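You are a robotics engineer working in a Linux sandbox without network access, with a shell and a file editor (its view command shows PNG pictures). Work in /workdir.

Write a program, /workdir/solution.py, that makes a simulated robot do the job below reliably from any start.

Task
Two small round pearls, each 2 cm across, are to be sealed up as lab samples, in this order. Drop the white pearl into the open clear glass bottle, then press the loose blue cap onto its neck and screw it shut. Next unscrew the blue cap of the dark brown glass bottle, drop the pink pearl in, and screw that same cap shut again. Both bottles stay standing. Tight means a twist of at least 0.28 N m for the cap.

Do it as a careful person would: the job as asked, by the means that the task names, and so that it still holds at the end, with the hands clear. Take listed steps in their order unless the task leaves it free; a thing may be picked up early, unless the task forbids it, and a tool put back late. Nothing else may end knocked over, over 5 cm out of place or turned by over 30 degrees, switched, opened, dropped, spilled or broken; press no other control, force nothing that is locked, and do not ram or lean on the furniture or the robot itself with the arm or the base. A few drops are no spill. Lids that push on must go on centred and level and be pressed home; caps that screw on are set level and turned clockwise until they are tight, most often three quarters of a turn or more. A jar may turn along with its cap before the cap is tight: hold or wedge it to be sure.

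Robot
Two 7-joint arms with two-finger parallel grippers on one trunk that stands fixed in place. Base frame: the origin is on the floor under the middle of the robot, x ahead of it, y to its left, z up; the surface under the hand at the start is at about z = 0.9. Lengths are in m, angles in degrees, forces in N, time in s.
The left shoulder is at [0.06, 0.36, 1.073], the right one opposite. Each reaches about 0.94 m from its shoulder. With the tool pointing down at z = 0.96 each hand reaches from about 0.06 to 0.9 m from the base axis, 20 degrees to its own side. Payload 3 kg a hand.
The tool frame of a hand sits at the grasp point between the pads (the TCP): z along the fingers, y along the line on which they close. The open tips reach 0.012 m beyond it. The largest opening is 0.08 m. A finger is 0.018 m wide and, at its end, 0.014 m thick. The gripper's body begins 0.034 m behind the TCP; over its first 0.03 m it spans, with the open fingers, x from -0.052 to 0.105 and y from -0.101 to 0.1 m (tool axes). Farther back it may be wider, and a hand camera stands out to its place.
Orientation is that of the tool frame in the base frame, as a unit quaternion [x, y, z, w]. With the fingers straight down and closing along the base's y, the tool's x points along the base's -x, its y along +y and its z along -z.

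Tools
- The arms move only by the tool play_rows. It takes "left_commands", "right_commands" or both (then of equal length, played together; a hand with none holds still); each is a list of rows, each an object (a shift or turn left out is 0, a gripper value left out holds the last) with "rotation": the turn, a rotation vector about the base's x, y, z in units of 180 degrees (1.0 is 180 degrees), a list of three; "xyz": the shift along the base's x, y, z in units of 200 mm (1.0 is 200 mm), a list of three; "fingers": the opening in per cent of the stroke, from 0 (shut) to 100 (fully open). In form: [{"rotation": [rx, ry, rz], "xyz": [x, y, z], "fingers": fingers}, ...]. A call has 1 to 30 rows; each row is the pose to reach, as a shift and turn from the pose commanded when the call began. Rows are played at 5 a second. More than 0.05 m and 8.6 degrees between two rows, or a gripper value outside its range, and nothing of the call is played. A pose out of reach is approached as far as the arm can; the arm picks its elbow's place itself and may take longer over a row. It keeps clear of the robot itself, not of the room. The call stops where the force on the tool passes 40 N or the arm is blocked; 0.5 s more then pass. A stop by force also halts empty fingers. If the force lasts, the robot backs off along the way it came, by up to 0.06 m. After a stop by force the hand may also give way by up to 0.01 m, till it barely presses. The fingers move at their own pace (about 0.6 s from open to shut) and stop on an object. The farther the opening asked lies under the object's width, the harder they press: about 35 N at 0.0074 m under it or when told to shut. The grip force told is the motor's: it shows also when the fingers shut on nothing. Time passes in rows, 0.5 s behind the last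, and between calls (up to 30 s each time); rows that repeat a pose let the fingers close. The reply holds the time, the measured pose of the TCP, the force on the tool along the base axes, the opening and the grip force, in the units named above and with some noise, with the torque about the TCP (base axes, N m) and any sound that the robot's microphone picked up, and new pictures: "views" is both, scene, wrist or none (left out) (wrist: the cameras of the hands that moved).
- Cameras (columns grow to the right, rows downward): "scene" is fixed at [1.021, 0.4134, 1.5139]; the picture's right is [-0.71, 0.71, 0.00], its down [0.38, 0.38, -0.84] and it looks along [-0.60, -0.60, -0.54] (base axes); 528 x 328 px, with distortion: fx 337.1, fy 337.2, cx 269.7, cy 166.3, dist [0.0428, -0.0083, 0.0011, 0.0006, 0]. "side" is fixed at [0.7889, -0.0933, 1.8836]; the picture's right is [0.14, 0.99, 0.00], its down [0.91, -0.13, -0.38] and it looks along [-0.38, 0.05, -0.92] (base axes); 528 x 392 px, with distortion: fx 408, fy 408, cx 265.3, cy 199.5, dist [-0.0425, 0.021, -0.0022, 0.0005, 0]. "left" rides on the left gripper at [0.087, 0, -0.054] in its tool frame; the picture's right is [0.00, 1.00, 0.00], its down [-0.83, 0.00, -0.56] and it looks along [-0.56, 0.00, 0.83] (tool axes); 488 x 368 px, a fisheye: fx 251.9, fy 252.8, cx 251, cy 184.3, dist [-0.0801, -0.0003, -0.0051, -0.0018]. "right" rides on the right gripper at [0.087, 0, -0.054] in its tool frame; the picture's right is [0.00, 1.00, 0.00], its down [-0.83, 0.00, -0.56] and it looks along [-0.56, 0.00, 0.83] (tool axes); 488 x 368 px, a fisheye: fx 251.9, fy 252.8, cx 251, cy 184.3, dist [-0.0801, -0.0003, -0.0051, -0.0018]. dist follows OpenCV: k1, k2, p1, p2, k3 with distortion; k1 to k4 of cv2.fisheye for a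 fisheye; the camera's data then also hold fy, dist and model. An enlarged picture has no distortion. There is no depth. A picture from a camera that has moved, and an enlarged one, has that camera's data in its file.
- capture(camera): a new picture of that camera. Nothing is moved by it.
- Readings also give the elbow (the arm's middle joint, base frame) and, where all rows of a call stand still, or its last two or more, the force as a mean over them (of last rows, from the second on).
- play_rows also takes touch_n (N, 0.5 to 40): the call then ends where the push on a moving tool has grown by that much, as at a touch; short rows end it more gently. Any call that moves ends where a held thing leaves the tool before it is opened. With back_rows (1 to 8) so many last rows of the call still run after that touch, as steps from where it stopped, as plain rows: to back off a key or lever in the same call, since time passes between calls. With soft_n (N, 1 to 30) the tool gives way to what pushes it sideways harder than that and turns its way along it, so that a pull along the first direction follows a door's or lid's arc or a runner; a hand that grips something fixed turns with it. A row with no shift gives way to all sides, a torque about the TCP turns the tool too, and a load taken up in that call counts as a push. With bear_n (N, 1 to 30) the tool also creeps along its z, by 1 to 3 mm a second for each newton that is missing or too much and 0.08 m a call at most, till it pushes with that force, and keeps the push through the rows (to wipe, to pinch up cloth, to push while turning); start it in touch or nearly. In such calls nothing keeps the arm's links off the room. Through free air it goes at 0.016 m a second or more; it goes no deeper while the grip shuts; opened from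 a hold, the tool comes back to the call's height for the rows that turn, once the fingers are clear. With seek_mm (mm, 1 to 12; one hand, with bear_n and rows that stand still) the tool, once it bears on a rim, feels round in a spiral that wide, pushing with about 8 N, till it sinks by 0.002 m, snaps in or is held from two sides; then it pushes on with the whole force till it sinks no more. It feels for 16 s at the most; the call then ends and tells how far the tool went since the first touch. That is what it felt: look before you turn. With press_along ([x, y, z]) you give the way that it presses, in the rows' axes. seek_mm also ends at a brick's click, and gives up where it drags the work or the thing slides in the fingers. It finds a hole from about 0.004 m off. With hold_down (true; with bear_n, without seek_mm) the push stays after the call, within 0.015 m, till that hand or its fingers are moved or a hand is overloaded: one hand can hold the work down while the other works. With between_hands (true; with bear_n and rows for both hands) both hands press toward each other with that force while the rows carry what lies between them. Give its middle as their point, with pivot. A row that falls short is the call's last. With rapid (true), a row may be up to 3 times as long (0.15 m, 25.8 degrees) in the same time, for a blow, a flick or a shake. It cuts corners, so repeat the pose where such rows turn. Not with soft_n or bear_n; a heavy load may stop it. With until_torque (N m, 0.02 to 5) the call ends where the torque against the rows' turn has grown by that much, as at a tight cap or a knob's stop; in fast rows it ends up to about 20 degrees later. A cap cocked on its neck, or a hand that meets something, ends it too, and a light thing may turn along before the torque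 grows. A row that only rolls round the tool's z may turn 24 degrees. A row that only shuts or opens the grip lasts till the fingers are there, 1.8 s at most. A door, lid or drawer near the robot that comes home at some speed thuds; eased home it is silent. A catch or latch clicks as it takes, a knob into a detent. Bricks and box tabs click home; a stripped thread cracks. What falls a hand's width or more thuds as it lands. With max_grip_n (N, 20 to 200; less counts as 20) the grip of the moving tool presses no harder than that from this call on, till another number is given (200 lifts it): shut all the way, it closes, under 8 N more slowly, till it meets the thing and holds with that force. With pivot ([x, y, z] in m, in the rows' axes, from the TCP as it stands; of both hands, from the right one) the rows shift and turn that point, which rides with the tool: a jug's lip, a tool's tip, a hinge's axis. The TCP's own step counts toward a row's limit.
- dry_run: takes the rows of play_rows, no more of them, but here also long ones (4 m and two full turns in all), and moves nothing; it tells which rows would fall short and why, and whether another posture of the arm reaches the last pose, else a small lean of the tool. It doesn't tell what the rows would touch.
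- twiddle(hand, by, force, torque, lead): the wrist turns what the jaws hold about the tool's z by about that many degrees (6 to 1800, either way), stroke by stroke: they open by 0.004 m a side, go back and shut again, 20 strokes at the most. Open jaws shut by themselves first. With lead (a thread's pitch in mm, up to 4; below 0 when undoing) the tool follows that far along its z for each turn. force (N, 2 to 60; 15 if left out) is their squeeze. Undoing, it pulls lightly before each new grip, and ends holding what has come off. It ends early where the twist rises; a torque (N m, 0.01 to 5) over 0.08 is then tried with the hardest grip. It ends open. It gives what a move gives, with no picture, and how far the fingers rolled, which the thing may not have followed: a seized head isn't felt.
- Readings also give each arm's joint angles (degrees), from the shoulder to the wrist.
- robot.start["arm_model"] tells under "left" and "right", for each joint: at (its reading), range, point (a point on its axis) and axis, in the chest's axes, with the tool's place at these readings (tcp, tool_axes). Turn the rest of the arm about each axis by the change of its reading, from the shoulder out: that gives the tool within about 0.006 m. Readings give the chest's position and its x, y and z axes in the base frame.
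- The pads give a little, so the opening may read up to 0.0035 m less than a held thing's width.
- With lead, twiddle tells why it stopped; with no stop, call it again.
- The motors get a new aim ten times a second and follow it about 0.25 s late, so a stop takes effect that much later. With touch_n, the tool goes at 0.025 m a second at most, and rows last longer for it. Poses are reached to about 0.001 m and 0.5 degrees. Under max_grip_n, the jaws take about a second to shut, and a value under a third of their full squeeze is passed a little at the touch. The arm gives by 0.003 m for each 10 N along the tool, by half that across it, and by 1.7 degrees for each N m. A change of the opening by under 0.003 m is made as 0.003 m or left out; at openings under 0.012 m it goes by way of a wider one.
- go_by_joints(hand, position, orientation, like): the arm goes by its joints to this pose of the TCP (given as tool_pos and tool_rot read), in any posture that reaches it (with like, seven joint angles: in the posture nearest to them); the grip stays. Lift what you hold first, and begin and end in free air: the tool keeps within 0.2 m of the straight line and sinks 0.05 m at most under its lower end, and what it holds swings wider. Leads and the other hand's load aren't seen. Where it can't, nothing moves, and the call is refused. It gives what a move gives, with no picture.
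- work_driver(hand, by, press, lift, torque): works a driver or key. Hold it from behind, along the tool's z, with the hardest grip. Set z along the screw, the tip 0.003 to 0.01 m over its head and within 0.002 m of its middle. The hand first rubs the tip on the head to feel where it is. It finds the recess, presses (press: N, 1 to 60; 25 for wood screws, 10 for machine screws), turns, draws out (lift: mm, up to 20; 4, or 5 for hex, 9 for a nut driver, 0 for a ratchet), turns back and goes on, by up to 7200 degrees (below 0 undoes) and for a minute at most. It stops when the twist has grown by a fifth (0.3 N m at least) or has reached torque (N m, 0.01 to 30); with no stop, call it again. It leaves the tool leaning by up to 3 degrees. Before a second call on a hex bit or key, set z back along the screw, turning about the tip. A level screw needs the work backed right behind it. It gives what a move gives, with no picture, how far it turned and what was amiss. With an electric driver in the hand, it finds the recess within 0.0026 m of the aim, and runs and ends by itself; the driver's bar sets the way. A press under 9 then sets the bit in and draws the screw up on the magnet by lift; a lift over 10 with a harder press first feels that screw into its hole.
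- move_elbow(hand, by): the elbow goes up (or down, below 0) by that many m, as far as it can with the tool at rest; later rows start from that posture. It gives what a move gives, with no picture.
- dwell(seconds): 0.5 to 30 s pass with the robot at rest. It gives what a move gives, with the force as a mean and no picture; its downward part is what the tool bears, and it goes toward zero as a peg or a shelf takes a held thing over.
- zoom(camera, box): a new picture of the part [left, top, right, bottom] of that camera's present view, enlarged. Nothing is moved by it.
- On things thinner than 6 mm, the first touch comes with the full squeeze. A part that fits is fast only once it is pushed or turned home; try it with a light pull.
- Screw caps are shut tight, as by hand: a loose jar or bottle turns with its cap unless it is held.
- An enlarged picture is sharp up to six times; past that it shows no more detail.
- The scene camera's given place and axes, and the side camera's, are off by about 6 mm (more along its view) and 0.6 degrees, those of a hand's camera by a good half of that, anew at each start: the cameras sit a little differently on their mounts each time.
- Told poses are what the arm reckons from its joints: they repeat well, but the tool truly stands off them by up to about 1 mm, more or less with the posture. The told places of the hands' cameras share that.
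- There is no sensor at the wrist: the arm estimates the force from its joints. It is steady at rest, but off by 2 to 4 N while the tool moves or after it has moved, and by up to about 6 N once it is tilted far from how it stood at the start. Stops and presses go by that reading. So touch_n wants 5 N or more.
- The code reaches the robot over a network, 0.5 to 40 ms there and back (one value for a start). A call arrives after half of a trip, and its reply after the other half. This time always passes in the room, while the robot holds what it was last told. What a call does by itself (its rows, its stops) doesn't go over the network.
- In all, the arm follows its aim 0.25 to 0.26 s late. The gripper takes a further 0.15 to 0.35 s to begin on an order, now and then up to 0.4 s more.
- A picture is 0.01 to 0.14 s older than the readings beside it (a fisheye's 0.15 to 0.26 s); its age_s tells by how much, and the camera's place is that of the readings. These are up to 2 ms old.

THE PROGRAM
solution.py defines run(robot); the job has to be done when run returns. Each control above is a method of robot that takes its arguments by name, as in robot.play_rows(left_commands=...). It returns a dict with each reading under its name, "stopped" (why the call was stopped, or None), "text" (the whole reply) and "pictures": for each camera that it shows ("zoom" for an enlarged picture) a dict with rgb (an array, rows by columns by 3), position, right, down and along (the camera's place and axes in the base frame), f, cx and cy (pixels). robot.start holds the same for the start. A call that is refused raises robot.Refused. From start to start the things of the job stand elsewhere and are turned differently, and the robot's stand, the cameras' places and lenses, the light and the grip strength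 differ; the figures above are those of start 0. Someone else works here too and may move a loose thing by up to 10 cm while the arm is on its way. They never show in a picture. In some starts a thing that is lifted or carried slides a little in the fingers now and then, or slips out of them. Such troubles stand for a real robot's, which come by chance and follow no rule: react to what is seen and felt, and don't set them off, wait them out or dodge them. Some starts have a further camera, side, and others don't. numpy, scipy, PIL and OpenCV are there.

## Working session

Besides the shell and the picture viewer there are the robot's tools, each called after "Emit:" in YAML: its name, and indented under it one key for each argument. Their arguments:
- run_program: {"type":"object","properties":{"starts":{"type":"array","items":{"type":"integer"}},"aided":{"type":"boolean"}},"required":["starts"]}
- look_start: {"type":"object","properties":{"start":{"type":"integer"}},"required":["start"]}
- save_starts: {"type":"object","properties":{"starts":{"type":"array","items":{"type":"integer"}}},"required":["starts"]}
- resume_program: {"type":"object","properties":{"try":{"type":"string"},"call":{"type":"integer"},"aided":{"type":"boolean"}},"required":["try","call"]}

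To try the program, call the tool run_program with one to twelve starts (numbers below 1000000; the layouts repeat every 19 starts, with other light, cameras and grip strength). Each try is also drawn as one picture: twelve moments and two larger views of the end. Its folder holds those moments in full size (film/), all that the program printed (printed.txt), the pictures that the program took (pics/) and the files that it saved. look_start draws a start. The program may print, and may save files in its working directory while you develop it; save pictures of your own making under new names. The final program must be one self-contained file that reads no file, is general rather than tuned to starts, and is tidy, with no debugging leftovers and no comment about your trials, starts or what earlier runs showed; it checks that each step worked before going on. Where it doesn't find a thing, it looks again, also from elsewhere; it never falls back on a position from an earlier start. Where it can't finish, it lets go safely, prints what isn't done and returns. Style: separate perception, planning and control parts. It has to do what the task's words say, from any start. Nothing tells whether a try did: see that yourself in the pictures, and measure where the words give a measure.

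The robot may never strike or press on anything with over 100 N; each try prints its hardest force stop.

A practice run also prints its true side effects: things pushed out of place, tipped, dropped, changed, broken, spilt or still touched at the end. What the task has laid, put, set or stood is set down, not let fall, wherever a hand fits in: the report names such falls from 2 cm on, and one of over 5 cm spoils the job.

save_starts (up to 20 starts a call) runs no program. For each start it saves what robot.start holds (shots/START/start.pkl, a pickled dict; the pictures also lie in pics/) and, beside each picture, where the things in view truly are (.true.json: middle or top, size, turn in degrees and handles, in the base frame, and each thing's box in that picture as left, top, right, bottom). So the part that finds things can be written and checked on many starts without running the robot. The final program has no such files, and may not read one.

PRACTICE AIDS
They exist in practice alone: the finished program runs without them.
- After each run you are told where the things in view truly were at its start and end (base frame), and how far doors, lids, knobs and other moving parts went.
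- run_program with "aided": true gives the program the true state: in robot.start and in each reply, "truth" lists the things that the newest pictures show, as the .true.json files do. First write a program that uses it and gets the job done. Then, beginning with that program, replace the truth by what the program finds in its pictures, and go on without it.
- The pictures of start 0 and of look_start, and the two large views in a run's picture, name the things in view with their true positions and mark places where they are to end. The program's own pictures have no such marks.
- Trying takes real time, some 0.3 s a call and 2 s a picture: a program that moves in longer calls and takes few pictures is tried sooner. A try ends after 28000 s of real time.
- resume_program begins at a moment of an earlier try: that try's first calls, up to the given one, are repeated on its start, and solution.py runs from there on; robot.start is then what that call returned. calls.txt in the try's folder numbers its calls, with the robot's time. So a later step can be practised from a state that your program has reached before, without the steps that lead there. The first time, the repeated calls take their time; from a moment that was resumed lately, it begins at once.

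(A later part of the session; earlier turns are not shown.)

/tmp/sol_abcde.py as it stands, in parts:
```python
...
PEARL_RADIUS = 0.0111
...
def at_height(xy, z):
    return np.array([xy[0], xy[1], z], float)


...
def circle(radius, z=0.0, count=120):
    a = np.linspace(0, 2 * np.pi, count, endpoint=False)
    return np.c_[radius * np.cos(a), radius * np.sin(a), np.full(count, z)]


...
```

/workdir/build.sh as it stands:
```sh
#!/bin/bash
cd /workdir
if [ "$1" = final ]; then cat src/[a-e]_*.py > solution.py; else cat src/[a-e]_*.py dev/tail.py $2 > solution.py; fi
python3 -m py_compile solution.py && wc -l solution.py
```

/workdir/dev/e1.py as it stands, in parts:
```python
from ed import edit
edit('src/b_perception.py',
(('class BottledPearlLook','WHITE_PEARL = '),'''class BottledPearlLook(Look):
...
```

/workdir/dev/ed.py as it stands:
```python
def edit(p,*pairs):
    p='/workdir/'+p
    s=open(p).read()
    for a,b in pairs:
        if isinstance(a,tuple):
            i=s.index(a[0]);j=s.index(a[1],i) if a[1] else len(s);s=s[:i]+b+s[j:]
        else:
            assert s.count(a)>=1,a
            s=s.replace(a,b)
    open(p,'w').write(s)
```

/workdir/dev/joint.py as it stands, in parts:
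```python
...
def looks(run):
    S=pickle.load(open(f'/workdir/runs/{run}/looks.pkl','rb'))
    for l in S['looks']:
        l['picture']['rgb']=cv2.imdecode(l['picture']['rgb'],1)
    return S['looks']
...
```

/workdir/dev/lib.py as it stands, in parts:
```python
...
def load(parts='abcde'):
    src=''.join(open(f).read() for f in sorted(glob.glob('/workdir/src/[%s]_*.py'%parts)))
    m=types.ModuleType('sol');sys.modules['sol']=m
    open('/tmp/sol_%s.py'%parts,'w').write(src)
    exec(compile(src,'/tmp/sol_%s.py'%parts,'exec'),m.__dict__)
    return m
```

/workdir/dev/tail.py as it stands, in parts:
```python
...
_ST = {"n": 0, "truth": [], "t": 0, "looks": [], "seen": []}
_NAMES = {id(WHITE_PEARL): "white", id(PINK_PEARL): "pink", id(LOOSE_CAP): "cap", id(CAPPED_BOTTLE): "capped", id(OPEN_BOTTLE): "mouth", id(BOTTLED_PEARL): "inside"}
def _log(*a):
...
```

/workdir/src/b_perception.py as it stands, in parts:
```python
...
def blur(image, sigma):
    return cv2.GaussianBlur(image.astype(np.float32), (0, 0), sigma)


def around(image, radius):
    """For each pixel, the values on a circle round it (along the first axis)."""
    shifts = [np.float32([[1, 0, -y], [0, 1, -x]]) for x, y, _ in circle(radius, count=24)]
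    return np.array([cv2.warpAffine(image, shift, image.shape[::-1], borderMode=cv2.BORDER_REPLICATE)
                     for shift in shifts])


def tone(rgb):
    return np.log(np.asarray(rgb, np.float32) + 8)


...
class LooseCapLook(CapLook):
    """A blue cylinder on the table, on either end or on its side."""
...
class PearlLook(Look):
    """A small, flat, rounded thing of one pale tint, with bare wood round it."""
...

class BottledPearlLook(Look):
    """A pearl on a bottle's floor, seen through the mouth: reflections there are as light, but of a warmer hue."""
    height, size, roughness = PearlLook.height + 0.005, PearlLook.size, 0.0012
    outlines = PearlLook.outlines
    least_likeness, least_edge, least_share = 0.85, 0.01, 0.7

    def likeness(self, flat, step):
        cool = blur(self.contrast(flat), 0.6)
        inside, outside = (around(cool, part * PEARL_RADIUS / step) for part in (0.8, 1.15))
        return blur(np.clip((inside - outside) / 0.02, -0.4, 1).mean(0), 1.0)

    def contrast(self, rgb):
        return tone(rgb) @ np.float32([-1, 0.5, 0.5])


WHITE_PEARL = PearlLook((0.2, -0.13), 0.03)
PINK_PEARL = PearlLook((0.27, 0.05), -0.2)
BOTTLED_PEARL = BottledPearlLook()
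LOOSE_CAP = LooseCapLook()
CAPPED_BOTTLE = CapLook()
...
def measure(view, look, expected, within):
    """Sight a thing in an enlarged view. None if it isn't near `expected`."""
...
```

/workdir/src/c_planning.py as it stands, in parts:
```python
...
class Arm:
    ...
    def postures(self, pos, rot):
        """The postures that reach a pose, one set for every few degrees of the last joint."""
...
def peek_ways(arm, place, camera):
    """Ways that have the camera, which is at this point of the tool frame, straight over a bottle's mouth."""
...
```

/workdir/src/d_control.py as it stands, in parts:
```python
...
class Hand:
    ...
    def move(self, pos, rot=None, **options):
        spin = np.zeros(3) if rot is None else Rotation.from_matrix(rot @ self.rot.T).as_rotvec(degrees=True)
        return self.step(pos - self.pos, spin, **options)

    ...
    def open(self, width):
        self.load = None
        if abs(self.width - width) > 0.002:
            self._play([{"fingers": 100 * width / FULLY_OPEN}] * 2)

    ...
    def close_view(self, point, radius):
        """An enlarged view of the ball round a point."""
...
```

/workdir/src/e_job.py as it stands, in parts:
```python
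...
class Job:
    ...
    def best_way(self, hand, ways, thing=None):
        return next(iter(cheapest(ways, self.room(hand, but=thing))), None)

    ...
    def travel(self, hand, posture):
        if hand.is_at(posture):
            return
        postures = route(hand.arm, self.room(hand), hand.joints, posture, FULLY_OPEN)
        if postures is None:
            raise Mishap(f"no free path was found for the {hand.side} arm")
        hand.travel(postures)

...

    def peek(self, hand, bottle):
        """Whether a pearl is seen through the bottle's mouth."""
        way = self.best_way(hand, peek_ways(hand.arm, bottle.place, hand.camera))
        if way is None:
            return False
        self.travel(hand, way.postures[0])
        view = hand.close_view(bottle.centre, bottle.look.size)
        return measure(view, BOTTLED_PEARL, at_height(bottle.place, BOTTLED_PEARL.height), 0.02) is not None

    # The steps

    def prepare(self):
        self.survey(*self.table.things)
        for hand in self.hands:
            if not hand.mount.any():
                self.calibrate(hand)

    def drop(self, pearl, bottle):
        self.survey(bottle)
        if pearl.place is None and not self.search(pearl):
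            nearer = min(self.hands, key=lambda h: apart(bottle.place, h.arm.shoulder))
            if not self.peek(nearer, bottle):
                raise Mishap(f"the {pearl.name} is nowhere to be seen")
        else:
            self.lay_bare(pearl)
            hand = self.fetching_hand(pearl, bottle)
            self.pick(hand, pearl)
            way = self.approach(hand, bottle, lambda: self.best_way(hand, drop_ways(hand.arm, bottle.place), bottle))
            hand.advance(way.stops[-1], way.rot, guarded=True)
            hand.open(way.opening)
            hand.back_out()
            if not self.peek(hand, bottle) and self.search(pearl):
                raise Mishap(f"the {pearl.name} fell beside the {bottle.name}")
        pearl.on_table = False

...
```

```bash
cd /workdir/dev; PYTHONPATH=. python3 - <<'E'
from ed import edit
edit('src/b_perception.py',
(("class BottledPearlLook","WHITE_PEARL = "),
'''class BottledPearlLook(Look):
    """A pearl on a bottle's floor, flat or on edge, seen through the mouth. Its hue tells it from reflections there."""
    height, size, roughness = PearlLook.height + 0.005, PearlLook.size, 0.0012
    outlines, poses = PearlLook.outlines, LooseCapLook.poses
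    least_likeness, least_share = 0.7, 0.8

    def __init__(self, weights, least_edge):
        self.weights, self.least_edge = np.float32(weights), least_edge

    def likeness(self, flat, step):
        tint = blur(self.contrast(flat), 0.6)
        inside, outside = (around(tint, part * PEARL_RADIUS / step) for part in (0.4, 1.15))
        return blur(np.clip((inside - outside) / 0.02, -0.4, 1).mean(0), 1.0)

    def contrast(self, rgb):
        return tone(rgb) @ self.weights


'''),
("BOTTLED_PEARL = BottledPearlLook()\n","BOTTLED = {WHITE_PEARL: BottledPearlLook((-1, 0.5, 0.5), 0.01), PINK_PEARL: BottledPearlLook((1, -2, 1), 0.04)}\n"))
edit('src/e_job.py',
(("    def peek(self","    # The steps"),
'''    def peek(self, hand, bottle, pearl):
        """Whether the pearl shows through the bottle's mouth, from straight above it or from a little to one side."""
        way = self.best_way(hand, peek_ways(hand.arm, bottle.place, hand.camera))
        if way is None:
            return False
        self.travel(hand, way.postures[0])
        look = BOTTLED[pearl.look]
        for aside in (np.zeros(3), *circle(0.012, count=4)):
            hand.move(way.stops[0] + aside)
            view = hand.close_view(bottle.centre, bottle.look.size)
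            if measure(view, look, at_height(bottle.place, look.height), 0.025):
                return True
        return False

'''),
("self.peek(nearer, bottle)","self.peek(nearer, bottle, pearl)"),
("self.peek(hand, bottle)","self.peek(hand, bottle, pearl)"),
("""    def drop(self, pearl, bottle):
""","""    def drop(self, pearl, bottle):
        \"\"\"Let a pearl go just over the bottle's mouth. One that slipped on an earlier attempt may already be inside.\"\"\"
"""))
edit('dev/tail.py',('id(BOTTLED_PEARL): "inside"','**{id(l): "inside" for l in BOTTLED.values()}'))
E
cd ..; ./build.sh; awk 'length>120' src/*.py
```

```text
1875 solution.py
```

Emit:
run_program:
  starts: [209,210,211,212,213,214,215,216,217,218,219,220]
  aided: true

```text
start 209: the program ran to its end; ended at 623 s after 442 calls; force stops 0; side effects: none; picture: runs/042_start209/film.png
truly, at the start (base frame, m): coin pearl middle [0.678, -0.248, 0.906], turned -150.0 degrees; lab bottle middle [0.639, -0.084, 0.968], turned 58.0 degrees; lab bottle middle [0.545, 0.092, 0.968], turned 141.0 degrees; coin pearl middle [0.747, 0.054, 0.906], turned 135.0 degrees; lab bottle top [0.545, 0.092, 0.905], turned 141.0 degrees; cap middle [0.545, 0.092, 1.029], turned 141.0 degrees; cap middle [0.71, -0.17, 0.913], turned 90.0 degrees
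truly, at the end (base frame, m): coin pearl middle [0.639, -0.082, 0.911], turned 179.0 degrees; lab bottle top [0.638, -0.084, 0.905], turned 57.0 degrees; lab bottle middle [0.638, -0.084, 0.968], turned 57.0 degrees; lab bottle middle [0.546, 0.092, 0.968], turned 142.0 degrees; coin pearl middle [0.553, 0.092, 0.911], turned 151.0 degrees; lab bottle top [0.546, 0.092, 0.905], turned 142.0 degrees; cap middle [0.546, 0.092, 1.029], turned -142.0 degrees
truly, parts that move: flat-nose pliers moving handle turns from 0 (shut) to 30 (open) degrees: 5 at the start, 5 to 5 on the way, 5 at the end; round-nose pliers moving handle turns from 0 (shut) to 30 (open) degrees: 5 at the start, 5 to 5 on the way, 5 at the end
Both pearls are sealed in their bottles.
calls 442 robot time 623.3 real 1313

start 210: the program ran to its end; ended at 754 s after 511 calls; force stops 0; side effects: none; picture: runs/042_start210/film.png
truly, at the start (base frame, m): coin pearl middle [0.552, -0.287, 0.906], turned -86.0 degrees; lab bottle top [0.658, 0.087, 0.905], turned -159.0 degrees; lab bottle middle [0.658, 0.087, 0.968], turned -159.0 degrees; lab bottle middle [0.544, 0.147, 0.968], turned -94.0 degrees; coin pearl middle [0.745, 0.06, 0.906], turned -13.0 degrees; lab bottle top [0.544, 0.147, 0.905], turned -94.0 degrees; cap middle [0.544, 0.147, 1.029], turned -94.0 degrees; cap middle [0.71, -0.27, 0.913], turned 90.0 degrees
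truly, at the end (base frame, m): coin pearl middle [0.659, 0.088, 0.911], turned -73.0 degrees; lab bottle top [0.66, 0.088, 0.905], turned -160.0 degrees; lab bottle middle [0.66, 0.088, 0.968], turned -160.0 degrees; lab bottle middle [0.544, 0.146, 0.968], turned -95.0 degrees; coin pearl middle [0.536, 0.151, 0.915], turned 130.0 degrees; lab bottle top [0.544, 0.146, 0.905], turned -95.0 degrees; cap middle [0.544, 0.146, 1.029], turned -2.0 degrees
truly, parts that move: flat-nose pliers moving handle turns from 0 (shut) to 30 (open) degrees: 5 at the start, 5 to 5 on the way, 5 at the end; round-nose pliers moving handle turns from 0 (shut) to 30 (open) degrees: 5 at the start, 5 to 5 on the way, 5 at the end
Both pearls are sealed in their bottles.
calls 511 robot time 753.8 real 1604

start 211: the program ran to its end; ended at 580 s after 393 calls; force stops 0; side effects: none; picture: runs/042_start211/film.png
truly, at the start (base frame, m): coin pearl middle [0.626, -0.377, 0.906], turned -141.0 degrees; lab bottle top [0.585, -0.212, 0.905], turned 98.0 degrees; lab bottle middle [0.585, -0.212, 0.968], turned 98.0 degrees; lab bottle middle [0.608, -0.009, 0.968], turned -160.0 degrees; coin pearl middle [0.798, 0.313, 0.906], turned -51.0 degrees; lab bottle top [0.608, -0.009, 0.905], turned -160.0 degrees; cap middle [0.608, -0.009, 1.029], turned -160.0 degrees; cap middle [0.71, -0.32, 0.913], turned 90.0 degrees
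truly, at the end (base frame, m): coin pearl middle [0.582, -0.215, 0.911], turned -144.0 degrees; lab bottle top [0.581, -0.214, 0.905], turned 94.0 degrees; lab bottle middle [0.581, -0.214, 0.968], turned 94.0 degrees; lab bottle middle [0.606, -0.009, 0.968], turned -159.0 degrees; coin pearl middle [0.606, -0.01, 0.911], turned -81.0 degrees; lab bottle top [0.606, -0.009, 0.905], turned -159.0 degrees; cap middle [0.581, -0.214, 1.029], turned 166.0 degrees
truly, parts that move: flat-nose pliers moving handle turns from 0 (shut) to 30 (open) degrees: 5 at the start, 5 to 5 on the way, 5 at the end; round-nose pliers moving handle turns from 0 (shut) to 30 (open) degrees: 5 at the start, 5 to 5 on the way, 5 at the end
Both pearls are sealed in their bottles.
calls 393 robot time 579.5 real 1202

start 212: the program ran to its end; ended at 621 s after 407 calls; force stops 0; side effects: none; picture: runs/042_start212/film.png
truly, at the start (base frame, m): coin pearl middle [0.605, -0.115, 0.906], turned 148.0 degrees; lab bottle top [0.569, -0.324, 0.905], turned 48.0 degrees; lab bottle middle [0.569, -0.324, 0.968], turned 48.0 degrees; lab bottle middle [0.625, 0.354, 0.968], turned -88.0 degrees; coin pearl middle [0.651, 0.25, 0.906], turned 90.0 degrees; lab bottle top [0.625, 0.354, 0.905], turned -88.0 degrees; cap middle [0.625, 0.354, 1.029], turned -88.0 degrees; cap middle [0.71, -0.22, 0.913], turned 90.0 degrees; resin bear keyring middle [0.832, -0.31, 0.915], turned 83.0 degrees; dice keyring middle [0.827, -0.371, 0.909], turned 83.0 degrees
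truly, at the end (base frame, m): coin pearl middle [0.569, -0.322, 0.911], turned 132.0 degrees; lab bottle top [0.569, -0.323, 0.905], turned 48.0 degrees; lab bottle middle [0.569, -0.323, 0.968], turned 48.0 degrees; lab bottle middle [0.625, 0.353, 0.968], turned -89.0 degrees; coin pearl middle [0.625, 0.352, 0.911], turned 14.0 degrees; lab bottle top [0.625, 0.353, 0.905], turned -89.0 degrees; cap middle [0.569, -0.323, 1.029], turned -152.0 degrees; cap middle [0.625, 0.353, 1.029], turned -116.0 degrees
truly, parts that move: round-nose pliers moving handle turns from 0 (shut) to 30 (open) degrees: 5 at the start, 5 to 5 on the way, 5 at the end; flat-nose pliers moving handle turns from 0 (shut) to 30 (open) degrees: 5 at the start, 5 to 5 on the way, 5 at the end; eyelet press lever turns from 0 (shut) to 65 (open) degrees: -0 at the start, -0 to -0 on the way, -0 at the end
Both pearls are sealed in their bottles.
calls 407 robot time 621.2 real 1287

start 213: the program ran to its end; ended at 597 s after 397 calls; force stops 0; side effects: none; picture: runs/042_start213/film.png
truly, at the start (base frame, m): coin pearl middle [0.599, -0.108, 0.906], turned 122.0 degrees; lab bottle top [0.572, 0.087, 0.905], turned -51.0 degrees; lab bottle middle [0.572, 0.087, 0.968], turned -51.0 degrees; lab bottle middle [0.62, 0.343, 0.968], turned 110.0 degrees; coin pearl middle [0.873, 0.126, 0.906], turned -68.0 degrees; lab bottle top [0.62, 0.343, 0.905], turned 110.0 degrees; cap middle [0.62, 0.343, 1.029], turned 110.0 degrees; cap middle [0.71, -0.17, 0.913], turned 90.0 degrees
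truly, at the end (base frame, m): coin pearl middle [0.573, 0.086, 0.911], turned 153.0 degrees; lab bottle top [0.571, 0.087, 0.905], turned -51.0 degrees; lab bottle middle [0.571, 0.087, 0.968], turned -51.0 degrees; lab bottle middle [0.62, 0.341, 0.968], turned 110.0 degrees; coin pearl middle [0.623, 0.357, 0.911], turned 132.0 degrees; lab bottle top [0.62, 0.341, 0.905], turned 110.0 degrees; cap middle [0.62, 0.341, 1.029], turned -161.0 degrees; cap middle [0.571, 0.087, 1.029], turned 108.0 degrees
truly, parts that move: round-nose pliers moving handle turns from 0 (shut) to 30 (open) degrees: 5 at the start, 5 to 5 on the way, 5 at the end; flat-nose pliers moving handle turns from 0 (shut) to 30 (open) degrees: 5 at the start, 5 to 5 on the way, 5 at the end; eyelet press lever turns from 0 (shut) to 65 (open) degrees: -0 at the start, -0 to -0 on the way, -0 at the end; resin curing lamp power switch turns from -26 (shut) to 26 (open) degrees: -26 at the start, -26 to -26 on the way, -26 at the end
Both pearls are sealed in their bottles.
calls 397 robot time 597.2 real 1230

start 214: the program ran to its end; ended at 672 s after 988 calls; force stops 0; side effects: none; picture: runs/042_start214/film.png
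truly, at the start (base frame, m): coin pearl middle [0.587, -0.397, 0.906], turned -83.0 degrees; lab bottle top [0.598, -0.026, 0.905], turned 38.0 degrees; lab bottle middle [0.598, -0.026, 0.968], turned 38.0 degrees; lab bottle middle [0.746, 0.041, 0.968], turned 50.0 degrees; coin pearl middle [0.763, 0.46, 0.906], turned -11.0 degrees; lab bottle top [0.746, 0.041, 0.905], turned 50.0 degrees; cap middle [0.746, 0.041, 1.029], turned 50.0 degrees
truly, at the end (base frame, m): coin pearl middle [0.609, -0.293, 0.91], turned -32.0 degrees; lab bottle top [0.549, 0.016, 0.905], turned 48.0 degrees; lab bottle middle [0.549, 0.016, 0.968], turned 48.0 degrees; lab bottle middle [0.746, 0.041, 0.968], turned 50.0 degrees; coin pearl middle [0.763, 0.46, 0.906], turned -11.0 degrees; lab bottle top [0.746, 0.041, 0.905], turned 50.0 degrees
truly, parts that move: flat-nose pliers moving handle turns from 0 (shut) to 30 (open) degrees: 5 at the start, 5 to 5 on the way, 5 at the end; round-nose pliers moving handle turns from 0 (shut) to 30 (open) degrees: 5 at the start, 5 to 5 on the way, 5 at the end
Trying to find the things and check the hand cameras: the clear bottle is not where it was seen.
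Trying to drop the white pearl into the clear bottle: the white pearl slipped out of the right hand.
Trying to drop the white pearl into the clear bottle: the white pearl is nowhere to be seen.
Trying to drop the white pearl into the clear bottle: the white pearl is nowhere to be seen.
Trying to drop the white pearl into the clear bottle: the white pearl is nowhere to be seen.
Trying to drop the white pearl into the clear bottle: the white pearl is nowhere to be seen.
Trying to drop the white pearl into the clear bottle: the white pearl is nowhere to be seen.
Trying to drop the white pearl into the clear bottle: the white pearl is nowhere to be seen.
Trying to drop the white pearl into the clear bottle: the white pearl is nowhere to be seen.
Trying to drop the white pearl into the clear bottle: the white pearl is nowhere to be seen.
Trying to drop the white pearl into the clear bottle: the white pearl is nowhere to be seen.
Not done: drop the white pearl into the clear bottle; screw the loose cap onto the clear bottle; unscrew the brown bottle's cap; drop the pink pearl into the brown bottle; screw the brown bottle shut again; put back the bottles that had to be moved.
calls 988 robot time 672.1 real 1352

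start 215: the program ran to its end; ended at 1122 s after 836 calls; force stops 0; side effects: none; picture: runs/042_start215/film.png
truly, at the start (base frame, m): coin pearl middle [0.599, -0.16, 0.906], turned -108.0 degrees; lab bottle top [0.533, -0.066, 0.905], turned -17.0 degrees; lab bottle middle [0.533, -0.066, 0.968], turned -17.0 degrees; lab bottle middle [0.682, -0.044, 0.968], turned -174.0 degrees; coin pearl middle [0.748, 0.412, 0.906], turned 28.0 degrees; lab bottle top [0.682, -0.044, 0.905], turned -174.0 degrees; cap middle [0.682, -0.044, 1.029], turned -174.0 degrees; cap middle [0.71, -0.22, 0.913], turned 90.0 degrees
truly, at the end (base frame, m): coin pearl middle [0.615, -0.166, 0.911], turned 94.0 degrees; lab bottle top [0.6, -0.168, 0.905], turned -14.0 degrees; lab bottle middle [0.6, -0.168, 0.968], turned -14.0 degrees; lab bottle middle [0.721, -0.047, 0.968], turned -173.0 degrees; coin pearl middle [0.727, -0.062, 0.915], turned 167.0 degrees; lab bottle top [0.721, -0.047, 0.905], turned -173.0 degrees; cap middle [0.6, -0.168, 1.029], turned -13.0 degrees
truly, parts that move: flat-nose pliers moving handle turns from 0 (shut) to 30 (open) degrees: 5 at the start, 5 to 5 on the way, 5 at the end; round-nose pliers moving handle turns from 0 (shut) to 30 (open) degrees: 5 at the start, 5 to 5 on the way, 5 at the end
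Trying to screw the loose cap onto the clear bottle: the cap slipped out of the right hand.
Trying to screw the loose cap onto the clear bottle: the cap slipped out of the right hand.
Trying to screw the loose cap onto the clear bottle: the cap slipped out of the right hand.
Trying to screw the loose cap onto the clear bottle: the cap slipped out of the right hand.
Trying to screw the loose cap onto the clear bottle: the cap slipped out of the right hand.
Trying to put back the bottles that had to be moved: the clear bottle is not where it stood.
Trying to put back the bottles that had to be moved: the clear bottle is not where it stood.
Trying to put back the bottles that had to be moved: the clear bottle is not where it stood.
Trying to put back the bottles that had to be moved: the clear bottle is not where it stood.
Trying to put back the bottles that had to be moved: the clear bottle is not where it stood.
Trying to put back the bottles that had to be moved: the clear bottle is not where it stood.
Trying to put back the bottles that had to be moved: the clear bottle is not where it stood.
Trying to put back the bottles that had to be moved: the clear bottle is not where it stood.
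Trying to put back the bottles that had to be moved: the clear bottle is not where it stood.
Trying to put back the bottles that had to be moved: the clear bottle is not where it stood.
Not done: put back the bottles that had to be moved.
calls 836 robot time 1103.8 real 2200

start 216: the program ran to its end; ended at 664 s after 424 calls; force stops 0; side effects: none; picture: runs/042_start216/film.png
truly, at the start (base frame, m): coin pearl middle [0.623, 0.078, 0.906], turned 122.0 degrees; lab bottle top [0.745, -0.047, 0.905], turned 161.0 degrees; lab bottle middle [0.745, -0.047, 0.968], turned 161.0 degrees; lab bottle middle [0.722, 0.098, 0.968], turned -66.0 degrees; coin pearl middle [0.816, 0.395, 0.906], turned 158.0 degrees; lab bottle top [0.722, 0.098, 0.905], turned -66.0 degrees; cap middle [0.722, 0.098, 1.029], turned -66.0 degrees; flat-nose pliers moving handle middle [0.876, 0.2, 0.905], turned to 5.0 degrees (shut 0.0, open 30.0); flat-nose pliers middle [0.866, 0.228, 0.905], turned 170.0 degrees
truly, at the end (base frame, m): coin pearl middle [0.761, -0.045, 0.911], turned 136.0 degrees; lab bottle top [0.744, -0.047, 0.905], turned 160.0 degrees; lab bottle middle [0.744, -0.047, 0.968], turned 160.0 degrees; lab bottle middle [0.721, 0.099, 0.968], turned -67.0 degrees; coin pearl middle [0.722, 0.1, 0.911], turned -173.0 degrees; lab bottle top [0.721, 0.099, 0.905], turned -67.0 degrees
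truly, parts that move: flat-nose pliers moving handle turns from 0 (shut) to 30 (open) degrees: 5 at the start, 5 to 5 on the way, 5 at the end; round-nose pliers moving handle turns from 0 (shut) to 30 (open) degrees: 5 at the start, 5 to 5 on the way, 5 at the end
Both pearls are sealed in their bottles.
calls 424 robot time 664.0 real 1388

start 217: the program ran to its end; ended at 622 s after 418 calls; force stops 0; side effects: none; picture: runs/042_start217/film.png
truly, at the start (base frame, m): coin pearl middle [0.52, -0.216, 0.906], turned 121.0 degrees; lab bottle middle [0.663, -0.046, 0.968], turned 12.0 degrees; lab bottle middle [0.573, 0.186, 0.968], turned -65.0 degrees; coin pearl middle [0.826, 0.383, 0.906], turned 172.0 degrees; lab bottle top [0.573, 0.186, 0.905], turned -65.0 degrees; cap middle [0.573, 0.186, 1.029], turned -65.0 degrees
truly, at the end (base frame, m): coin pearl middle [0.663, -0.046, 0.911], turned 136.0 degrees; lab bottle top [0.662, -0.046, 0.905], turned 12.0 degrees; lab bottle middle [0.662, -0.046, 0.968], turned 12.0 degrees; lab bottle middle [0.571, 0.186, 0.968], turned -70.0 degrees; coin pearl middle [0.57, 0.178, 0.911], turned 62.0 degrees; lab bottle top [0.571, 0.186, 0.905], turned -70.0 degrees; cap middle [0.571, 0.186, 1.029], turned 23.0 degrees
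truly, parts that move: flat-nose pliers moving handle turns from 0 (shut) to 30 (open) degrees: 5 at the start, 5 to 5 on the way, 5 at the end; round-nose pliers moving handle turns from 0 (shut) to 30 (open) degrees: 5 at the start, 5 to 5 on the way, 5 at the end; composing table cord cupboard door turns from 0 (shut) to 105 (open) degrees: 0 at the start, 0 to 0 on the way, 0 at the end; bead scale tare key slides from 0 (shut) to 3 (open) mm: -0 at the start, -0 to -0 on the way, -0 at the end
Both pearls are sealed in their bottles.
calls 418 robot time 621.9 real 1313

start 218: the program ran to its end; ended at 652 s after 436 calls; force stops 0; side effects: none; picture: runs/042_start218/film.png
truly, at the start (base frame, m): coin pearl middle [0.517, 0.021, 0.906], turned -145.0 degrees; lab bottle top [0.619, -0.084, 0.905], turned -71.0 degrees; lab bottle middle [0.619, -0.084, 0.968], turned -71.0 degrees; lab bottle middle [0.751, 0.224, 0.968], turned 125.0 degrees; coin pearl middle [0.789, 0.517, 0.906], turned 74.0 degrees; lab bottle top [0.751, 0.224, 0.905], turned 125.0 degrees; cap middle [0.751, 0.224, 1.029], turned 125.0 degrees
truly, at the end (base frame, m): coin pearl middle [0.665, -0.012, 0.911], turned -152.0 degrees; lab bottle top [0.668, -0.008, 0.905], turned -81.0 degrees; lab bottle middle [0.668, -0.008, 0.968], turned -81.0 degrees; lab bottle middle [0.749, 0.222, 0.968], turned 119.0 degrees; coin pearl middle [0.748, 0.22, 0.911], turned 38.0 degrees; lab bottle top [0.749, 0.222, 0.905], turned 119.0 degrees; cap middle [0.749, 0.222, 1.029], turned -149.0 degrees
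truly, parts that move: flat-nose pliers moving handle turns from 0 (shut) to 30 (open) degrees: 5 at the start, 5 to 5 on the way, 5 at the end; round-nose pliers moving handle turns from 0 (shut) to 30 (open) degrees: 5 at the start, 5 to 5 on the way, 5 at the end; eyelet press lever turns from 0 (shut) to 65 (open) degrees: -0 at the start, -0 to -0 on the way, -0 at the end
Trying to find the things and check the hand cameras: the clear bottle is not where it was seen.
Both pearls are sealed in their bottles.
calls 436 robot time 651.8 real 1390

start 219: the program ran to its end; ended at 734 s after 474 calls; force stops 0; side effects: none; picture: runs/042_start219/film.png
truly, at the start (base frame, m): coin pearl middle [0.61, -0.231, 0.906], turned -158.0 degrees; lab bottle top [0.545, -0.161, 0.905], turned -90.0 degrees; lab bottle middle [0.545, -0.161, 0.968], turned -90.0 degrees; lab bottle middle [0.567, 0.27, 0.968], turned 93.0 degrees; coin pearl middle [0.868, 0.167, 0.906], turned -150.0 degrees; lab bottle top [0.567, 0.27, 0.905], turned 93.0 degrees; cap middle [0.567, 0.27, 1.029], turned 93.0 degrees; cap middle [0.71, -0.17, 0.913], turned 90.0 degrees
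truly, at the end (base frame, m): coin pearl middle [0.556, -0.145, 0.915], turned -82.0 degrees; lab bottle top [0.544, -0.16, 0.905], turned -92.0 degrees; lab bottle middle [0.544, -0.16, 0.968], turned -92.0 degrees; lab bottle middle [0.567, 0.27, 0.968], turned 92.0 degrees; coin pearl middle [0.558, 0.271, 0.911], turned -19.0 degrees; lab bottle top [0.567, 0.27, 0.905], turned 92.0 degrees; cap middle [0.567, 0.27, 1.029], turned -157.0 degrees; cap middle [0.544, -0.16, 1.029], turned -5.0 degrees
truly, parts that move: flat-nose pliers moving handle turns from 0 (shut) to 30 (open) degrees: 5 at the start, 5 to 5 on the way, 5 at the end; round-nose pliers moving handle turns from 0 (shut) to 30 (open) degrees: 5 at the start, 5 to 5 on the way, 5 at the end; resin curing lamp power switch turns from -26 (shut) to 26 (open) degrees: -26 at the start, -26 to -26 on the way, -26 at the end; bead scale tare key slides from 0 (shut) to 3 (open) mm: -0 at the start, -0 to -0 on the way, -0 at the end
Trying to screw the loose cap onto the clear bottle: the cap slipped out of the right hand.
Trying to screw the loose cap onto the clear bottle: the cap slipped out of the right hand.
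Both pearls are sealed in their bottles.
calls 474 robot time 734.0 real 1531

start 220: the program ran to its end; ended at 768 s after 575 calls; force stops 0; side effects: none; picture: runs/042_start220/film.png
truly, at the start (base frame, m): coin pearl middle [0.601, -0.006, 0.906], turned -175.0 degrees; lab bottle top [0.714, -0.072, 0.905], turned 77.0 degrees; lab bottle middle [0.714, -0.072, 0.968], turned 77.0 degrees; lab bottle middle [0.604, 0.107, 0.968], turned 117.0 degrees; coin pearl middle [0.822, 0.38, 0.906], turned 70.0 degrees; lab bottle top [0.604, 0.107, 0.905], turned 117.0 degrees; cap middle [0.71, -0.27, 0.913], turned 90.0 degrees; cap middle [0.604, 0.107, 1.029], turned 117.0 degrees; resin pendant middle [0.84, -0.24, 0.902], turned 90.0 degrees; resin bear keyring middle [0.832, -0.36, 0.915], turned 83.0 degrees; dice keyring middle [0.827, -0.421, 0.909], turned 83.0 degrees
truly, at the end (base frame, m): coin pearl middle [0.713, -0.071, 0.911], turned 109.0 degrees; lab bottle top [0.714, -0.072, 0.905], turned 77.0 degrees; lab bottle middle [0.714, -0.072, 0.968], turned 77.0 degrees; lab bottle middle [0.603, 0.11, 0.968], turned 109.0 degrees; coin pearl middle [0.595, 0.105, 0.911], turned 172.0 degrees; lab bottle top [0.603, 0.11, 0.905], turned 109.0 degrees; cap middle [0.603, 0.11, 1.029], turned 156.0 degrees
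truly, parts that move: flat-nose pliers moving handle turns from 0 (shut) to 30 (open) degrees: 5 at the start, 5 to 5 on the way, 5 at the end; round-nose pliers moving handle turns from 0 (shut) to 30 (open) degrees: 5 at the start, 5 to 5 on the way, 5 at the end; hot foil press lever turns from 0 (shut) to 65 (open) degrees: -0 at the start, -0 to -0 on the way, -0 at the end; hot foil press power switch turns from -26 (shut) to 26 (open) degrees: -26 at the start, -26 to -26 on the way, -26 at the end
Trying to screw the brown bottle shut again: the cap sits askew between the fingers.
Both pearls are sealed in their bottles.
calls 575 robot time 768.1 real 1592
```

```bash
cd /workdir; grep -v '\] pl\|\] go' runs/042_start214/log.txt | awk -F'[][ ]' '$2>=85 && $2<=190' | cut -c1-170 | head -70; python3 - <<'E'
import pickle
s=pickle.load(open('runs/042_start215/looks.pkl','rb'))
last={}
for c,n,ce,t,y in s['seen']:
    if n=='lab bottle':
        k='A' if ce[0]<0.66 else 'B'
        if k not in last or abs(ce[0]-last[k][0])+abs(ce[1]-last[k][1])>0.012: print(c,k,ce,t); last[k]=ce
E
grep -n '>> carry\|PRINT\|>> hold' runs/042_start215/log.txt | cut -c1-150 | head -30
```

```text
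[85 78s] see mouth exp [0.5515 0.0148] range 0.54 [0.5503 0.017 ] dz -2.5 sh 0.97  true [0.549, 0.016, 0.968] tilt 0 ERR [1.3 1. ]
[86 78s] see capped exp [0.7412 0.0411] range 0.61 [0.7465 0.0424] dz -1.5 sh 1.00   
[87 78s] see cap exp [ 0.7098 -0.1781] range 0.60 [ 0.7107 -0.1728] dz -3.0 sh 1.00 axis [0. 0. 1.]  
[88 78s] see white exp [ 0.5871 -0.4027] range 0.51 [ 0.5871 -0.399 ] dz 4.5 sh 1.00  true [0.587, -0.397, 0.906] tilt 0 ERR [ 0.1 -2. ]
[89 78s] see pink exp [0.7591 0.4544] range 0.60 [0.7644 0.4609] dz -3.3 sh 1.00  true [0.763, 0.46, 0.906] tilt 0 ERR [1.4 0.9]
[89 78s] >> pick right white pearl
[89 78s] >> approach right white pearl
[93 93s] see white exp [ 0.5871 -0.399 ] range 0.28 [ 0.5866 -0.3975] dz 4.3 sh 1.00  true [0.587, -0.397, 0.906] tilt 0 ERR [-0.4 -0.5]
[96 96s] see white exp [ 0.5866 -0.3975] range 0.14 [ 0.5864 -0.3971] dz 3.0 sh 1.00  true [0.587, -0.397, 0.906] tilt 0 ERR [-0.6 -0.1]
[96 96s] << approach cost 3.7 az 15 tilt -0
[100 103s] >> approach right clear bottle
[101 104s] PRINT Trying to drop the white pearl into the clear bottle: the white pearl slipped out of the right hand.
[101 104s] >> let_go
[104 109s] >> drop white pearl clear bottle
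[104 109s] >> survey clear bottle
[109 111s] see mouth exp [0.5503 0.017 ] range 0.54 [0.5504 0.017 ] dz -2.1 sh 0.98  true [0.549, 0.016, 0.968] tilt 0 ERR [1.4 1. ]
[110 111s] see capped exp [0.7465 0.0424] range 0.61 [0.7465 0.0424] dz -1.7 sh 1.00   
[111 111s] see cap exp [ 0.7107 -0.1728] range 0.61 [ 0.711  -0.1726] dz -2.6 sh 1.00 axis [0. 0. 1.]  
[112 111s] see white exp [ 0.92 -0.14] range 0.75 NONE   
[113 111s] see white exp [ 0.92 -0.14] range 0.89 NONE   
[114 111s] see white exp [ 1.014 -0.8  ] range 0.88 NONE   
[115 111s] see white exp [0.81 0.18] range 0.67 NONE   
[116 111s] see white exp [ 0.832 -0.388] range 0.65 NONE   
[117 111s] see white exp [0.824 0.25 ] range 0.66 NONE   
[118 111s] see pink exp [0.7644 0.4609] range 0.61 [0.7643 0.4609] dz -3.8 sh 1.00  true [0.763, 0.46, 0.906] tilt 0 ERR [1.3 0.9]
[118 111s] >> search white pearl
[121 111s] see white exp [ 0.92 -0.14] range 0.75 NONE   
[122 111s] see white exp [ 0.92 -0.14] range 0.89 NONE   
[123 111s] see white exp [0.808 0.18 ] range 0.67 NONE   
[124 111s] see white exp [ 1.014 -0.8  ] range 0.88 NONE   
[125 111s] see white exp [ 0.612 -0.294] range 0.53 NONE  true [0.609, -0.293, 0.91] tilt 90 
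[126 111s] see white exp [ 0.83 -0.39] range 0.65 NONE   
[131 118s] see white exp [ 0.612 -0.302] range 0.59 NONE  true [0.609, -0.293, 0.91] tilt 90 
[132 118s] see white exp [0.818 0.248] range 0.54 NONE   
[133 118s] see white exp [0.81 0.18] range 0.52 NONE   
[134 118s] see white exp [1.014 0.142] range 0.67 NONE   
[135 118s] see white exp [0.828 0.176] range 0.53 NONE   
[142 128s] see white exp [ 0.61 -0.3 ] range 0.46 NONE  true [0.609, -0.293, 0.91] tilt 90 
[143 128s] see white exp [ 0.832 -0.384] range 0.60 NONE   
[144 128s] see white exp [0.822 0.244] range 0.63 NONE   
[145 128s] see white exp [0.918 0.28 ] range 0.71 NONE   
[146 128s] see white exp [ 0.828 -0.14 ] range 0.53 NONE   
[152 134s] see white exp [0.802 0.182] range 0.45 NONE   
[153 134s] see white exp [0.81 0.25] range 0.43 NONE   
[154 134s] see white exp [0.82  0.178] range 0.46 NONE   
[155 134s] see white exp [ 0.534 -0.324] range 0.78 NONE  true [0.609, -0.293, 0.91] tilt 90 
[156 134s] see white exp [ 0.914 -0.144] range 0.68 NONE   
[161 141s] see white exp [ 0.606 -0.296] range 0.41 NONE  true [0.609, -0.293, 0.91] tilt 90 
[162 141s] see white exp [ 0.976 -0.142] range 0.51 NONE   
[163 141s] see white exp [ 0.92  -0.146] range 0.48 NONE   
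[164 141s] see white exp [ 0.994 -0.146] range 0.52 NONE   
[165 141s] see white exp [ 0.836 -0.376] range 0.48 NONE   
[170 147s] see white exp [0.806 0.18 ] range 0.43 NONE   
[171 147s] see white exp [0.812 0.248] range 0.43 NONE   
[172 147s] see white exp [0.824 0.176] range 0.43 NONE   
[173 147s] see white exp [0.834 0.25 ] range 0.44 NONE   
[174 147s] see white exp [0.9   0.466] range 0.55 NONE   
[179 153s] see white exp [ 0.61  -0.292] range 0.40 NONE  true [0.609, -0.293, 0.91] tilt 90 
[180 153s] see white exp [ 0.832 -0.384] range 0.44 NONE   
[181 153s] see white exp [ 0.916 -0.152] range 0.51 NONE   
[182 153s] see white exp [ 0.852 -0.396] range 0.45 NONE   
[183 153s] see white exp [0.92  0.284] range 0.79 NONE   
[184 156s] >> peek left clear bottle white pearl
[188 160s] see inside exp [0.5504 0.017 ] range 0.26 NONE   
1 A [0.533, -0.066, 0.968] 0
1 B [0.682, -0.044, 0.968] 0
349 A [0.601, -0.167, 0.969] 0
372 B [0.723, -0.046, 0.975] 0
107:[119 129s] >> hold clear bottle
134:[143 172s] PRINT Trying to screw the loose cap onto the clear bottle: the cap slipped out of the right hand.
154:[162 190s] >> hold clear bottle
181:[186 233s] PRINT Trying to screw the loose cap onto the clear bottle: the cap slipped out of the right hand.
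201:[205 252s] >> hold clear bottle
227:[228 294s] PRINT Trying to screw the loose cap onto the clear bottle: the cap slipped out of the right hand.
248:[248 314s] >> hold clear bottle
276:[272 358s] PRINT Trying to screw the loose cap onto the clear bottle: the cap slipped out of the right hand.
333:[327 442s] PRINT Trying to screw the loose cap onto the clear bottle: the cap slipped out of the right hand.
346:[338 450s] >> carry clear bottle
368:[361 487s] >> carry brown bottle
390:[384 523s] >> hold clear bottle
513:[491 701s] >> hold brown bottle
650:[609 911s] >> hold brown bottle
823:[764 1104s] PRINT Trying to put back the bottles that had to be moved: the clear bottle is not where it stood.
831:[772 1104s] PRINT Trying to put back the bottles that had to be moved: the clear bottle is not where it stood.
839:[780 1104s] PRINT Trying to put back the bottles that had to be moved: the clear bottle is not where it stood.
847:[788 1104s] PRINT Trying to put back the bottles that had to be moved: the clear bottle is not where it stood.
855:[796 1104s] PRINT Trying to put back the bottles that had to be moved: the clear bottle is not where it stood.
863:[804 1104s] PRINT Trying to put back the bottles that had to be moved: the clear bottle is not where it stood.
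871:[812 1104s] PRINT Trying to put back the bottles that had to be moved: the clear bottle is not where it stood.
879:[820 1104s] PRINT Trying to put back the bottles that had to be moved: the clear bottle is not where it stood.
887:[828 1104s] PRINT Trying to put back the bottles that had to be moved: the clear bottle is not where it stood.
895:[836 1104s] PRINT Trying to put back the bottles that had to be moved: the clear bottle is not where it stood.
897:[836 1104s] PRINT Not done: put back the bottles that had to be moved.
```

View /workdir/runs/042_start215/film.png

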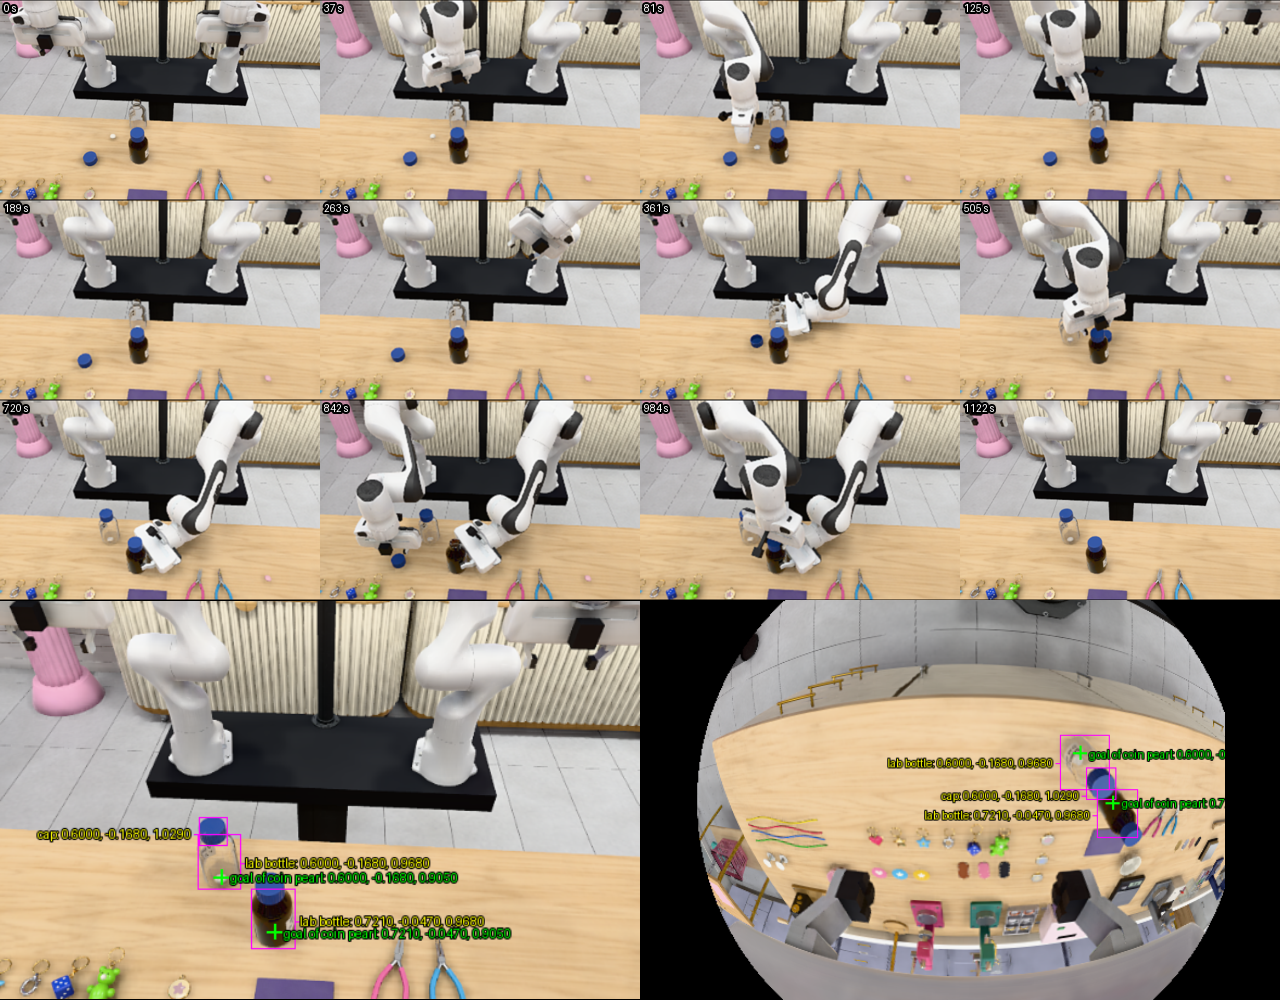

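```bash
cd /workdir; cp -r src old/src_v8; cat dev/reg.py; grep -h "max_grip_n': 20" runs/042_*/log.txt | awk '{for(i=1;i<=NF;i++) if($i=="w" && $(i+1)<0.03) printf $(i+1)" "}'; echo; python3 - <<'E'
import pickle,cv2,numpy as np
s=pickle.load(open('/workdir/runs/042_start214/looks.pkl','rb'))
tiles=[]
for l in s['looks']:
    t=l['truth']
    if l['look']=='white' and t and t['tilt']==90 and np.hypot(*(np.array(t['centre'][:2])-l['expected'][:2]))<0.02 and l['call']<200:
        tiles.append(cv2.resize(np.ascontiguousarray(cv2.imdecode(l['picture']['rgb'],1)[...,::-1]),(320,320)))
cv2.imwrite('/workdir/view/miss.png',np.hstack(tiles[:5]))
E
```

```text
# regression on logged looks: reg.py kinds runs...
from t4 import *
import collections
LK={'white':m.WHITE_PEARL,'pink':m.PINK_PEARL,'cap':m.LOOSE_CAP,'capped':m.CAPPED_BOTTLE,'mouth':m.OPEN_BOTTLE,'inside':m.BOTTLED_PEARL}
kinds=sys.argv[1].split(',');rows=collections.defaultdict(list)
for run in sys.argv[2:]:
    done=set()
    for l in looks(run):
        k=l['look']
        if k not in kinds: continue
        key=(k,tuple(l['origin'].round(2)),tuple(l['expected'].round(2)))
        if key in done: continue
        done.add(key)
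        v=view(l);s=m.measure(v,LK[k],l['expected'],l.get('within',0.02));t=l['truth'];r=np.linalg.norm(v.origin-l['expected'])
        there=t is not None and m.apart(t['centre'],l['expected'])<0.015 and (k!='capped' or t['centre'][2]>1)
        if s is None and (there or l['found'] is not None): print('MISS',run,l['call'],k,'r%.2f'%r,'before',l['found'] is not None)
        if s is not None and l['found'] is None: print('new',run,l['call'],k,'r%.2f sh %.2f'%(r,s.share),there)
        if s is not None and there:
            old=l['found'] is not None and 1000*(l['found'][2]-LK[k].height)
            rows[k,'near' if r<0.2 else 'mid' if r<0.32 else 'far'].append((s.share,1000*s.rise,old or np.nan,1000*m.apart(s.place,t['centre']),l['call']>60))
            if s.share<0.72: print('low',run,l['call'],k,'r%.2f sh %.2f'%(r,s.share))
for k,R in sorted(rows.items()):
    R=np.array(R);C=R[R[:,4]>0]
    if len(C): print(k,len(R),'share min %.2f med %.2f'%(R[:,0].min(),np.median(R[:,0])),'rise %.1f+-%.1f (old %.1f+-%.1f)'%(C[:,1].mean(),C[:,1].std(),np.nanmean(C[:,2]),np.nanstd(C[:,2])),'err med %.1f max %.1f'%(np.median(C[:,3]),C[:,3].max()))
0.0194 0.0192 0.0196 0.02 0.0198 0.0194 0.0198 0.02 0.0193 0.02 0.0198 0.0196 0.0196 0.0194 0.02 0.02 0.0198 0.0195 0.0198 0.0198 0.0195 0.0197 0.0197 
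```

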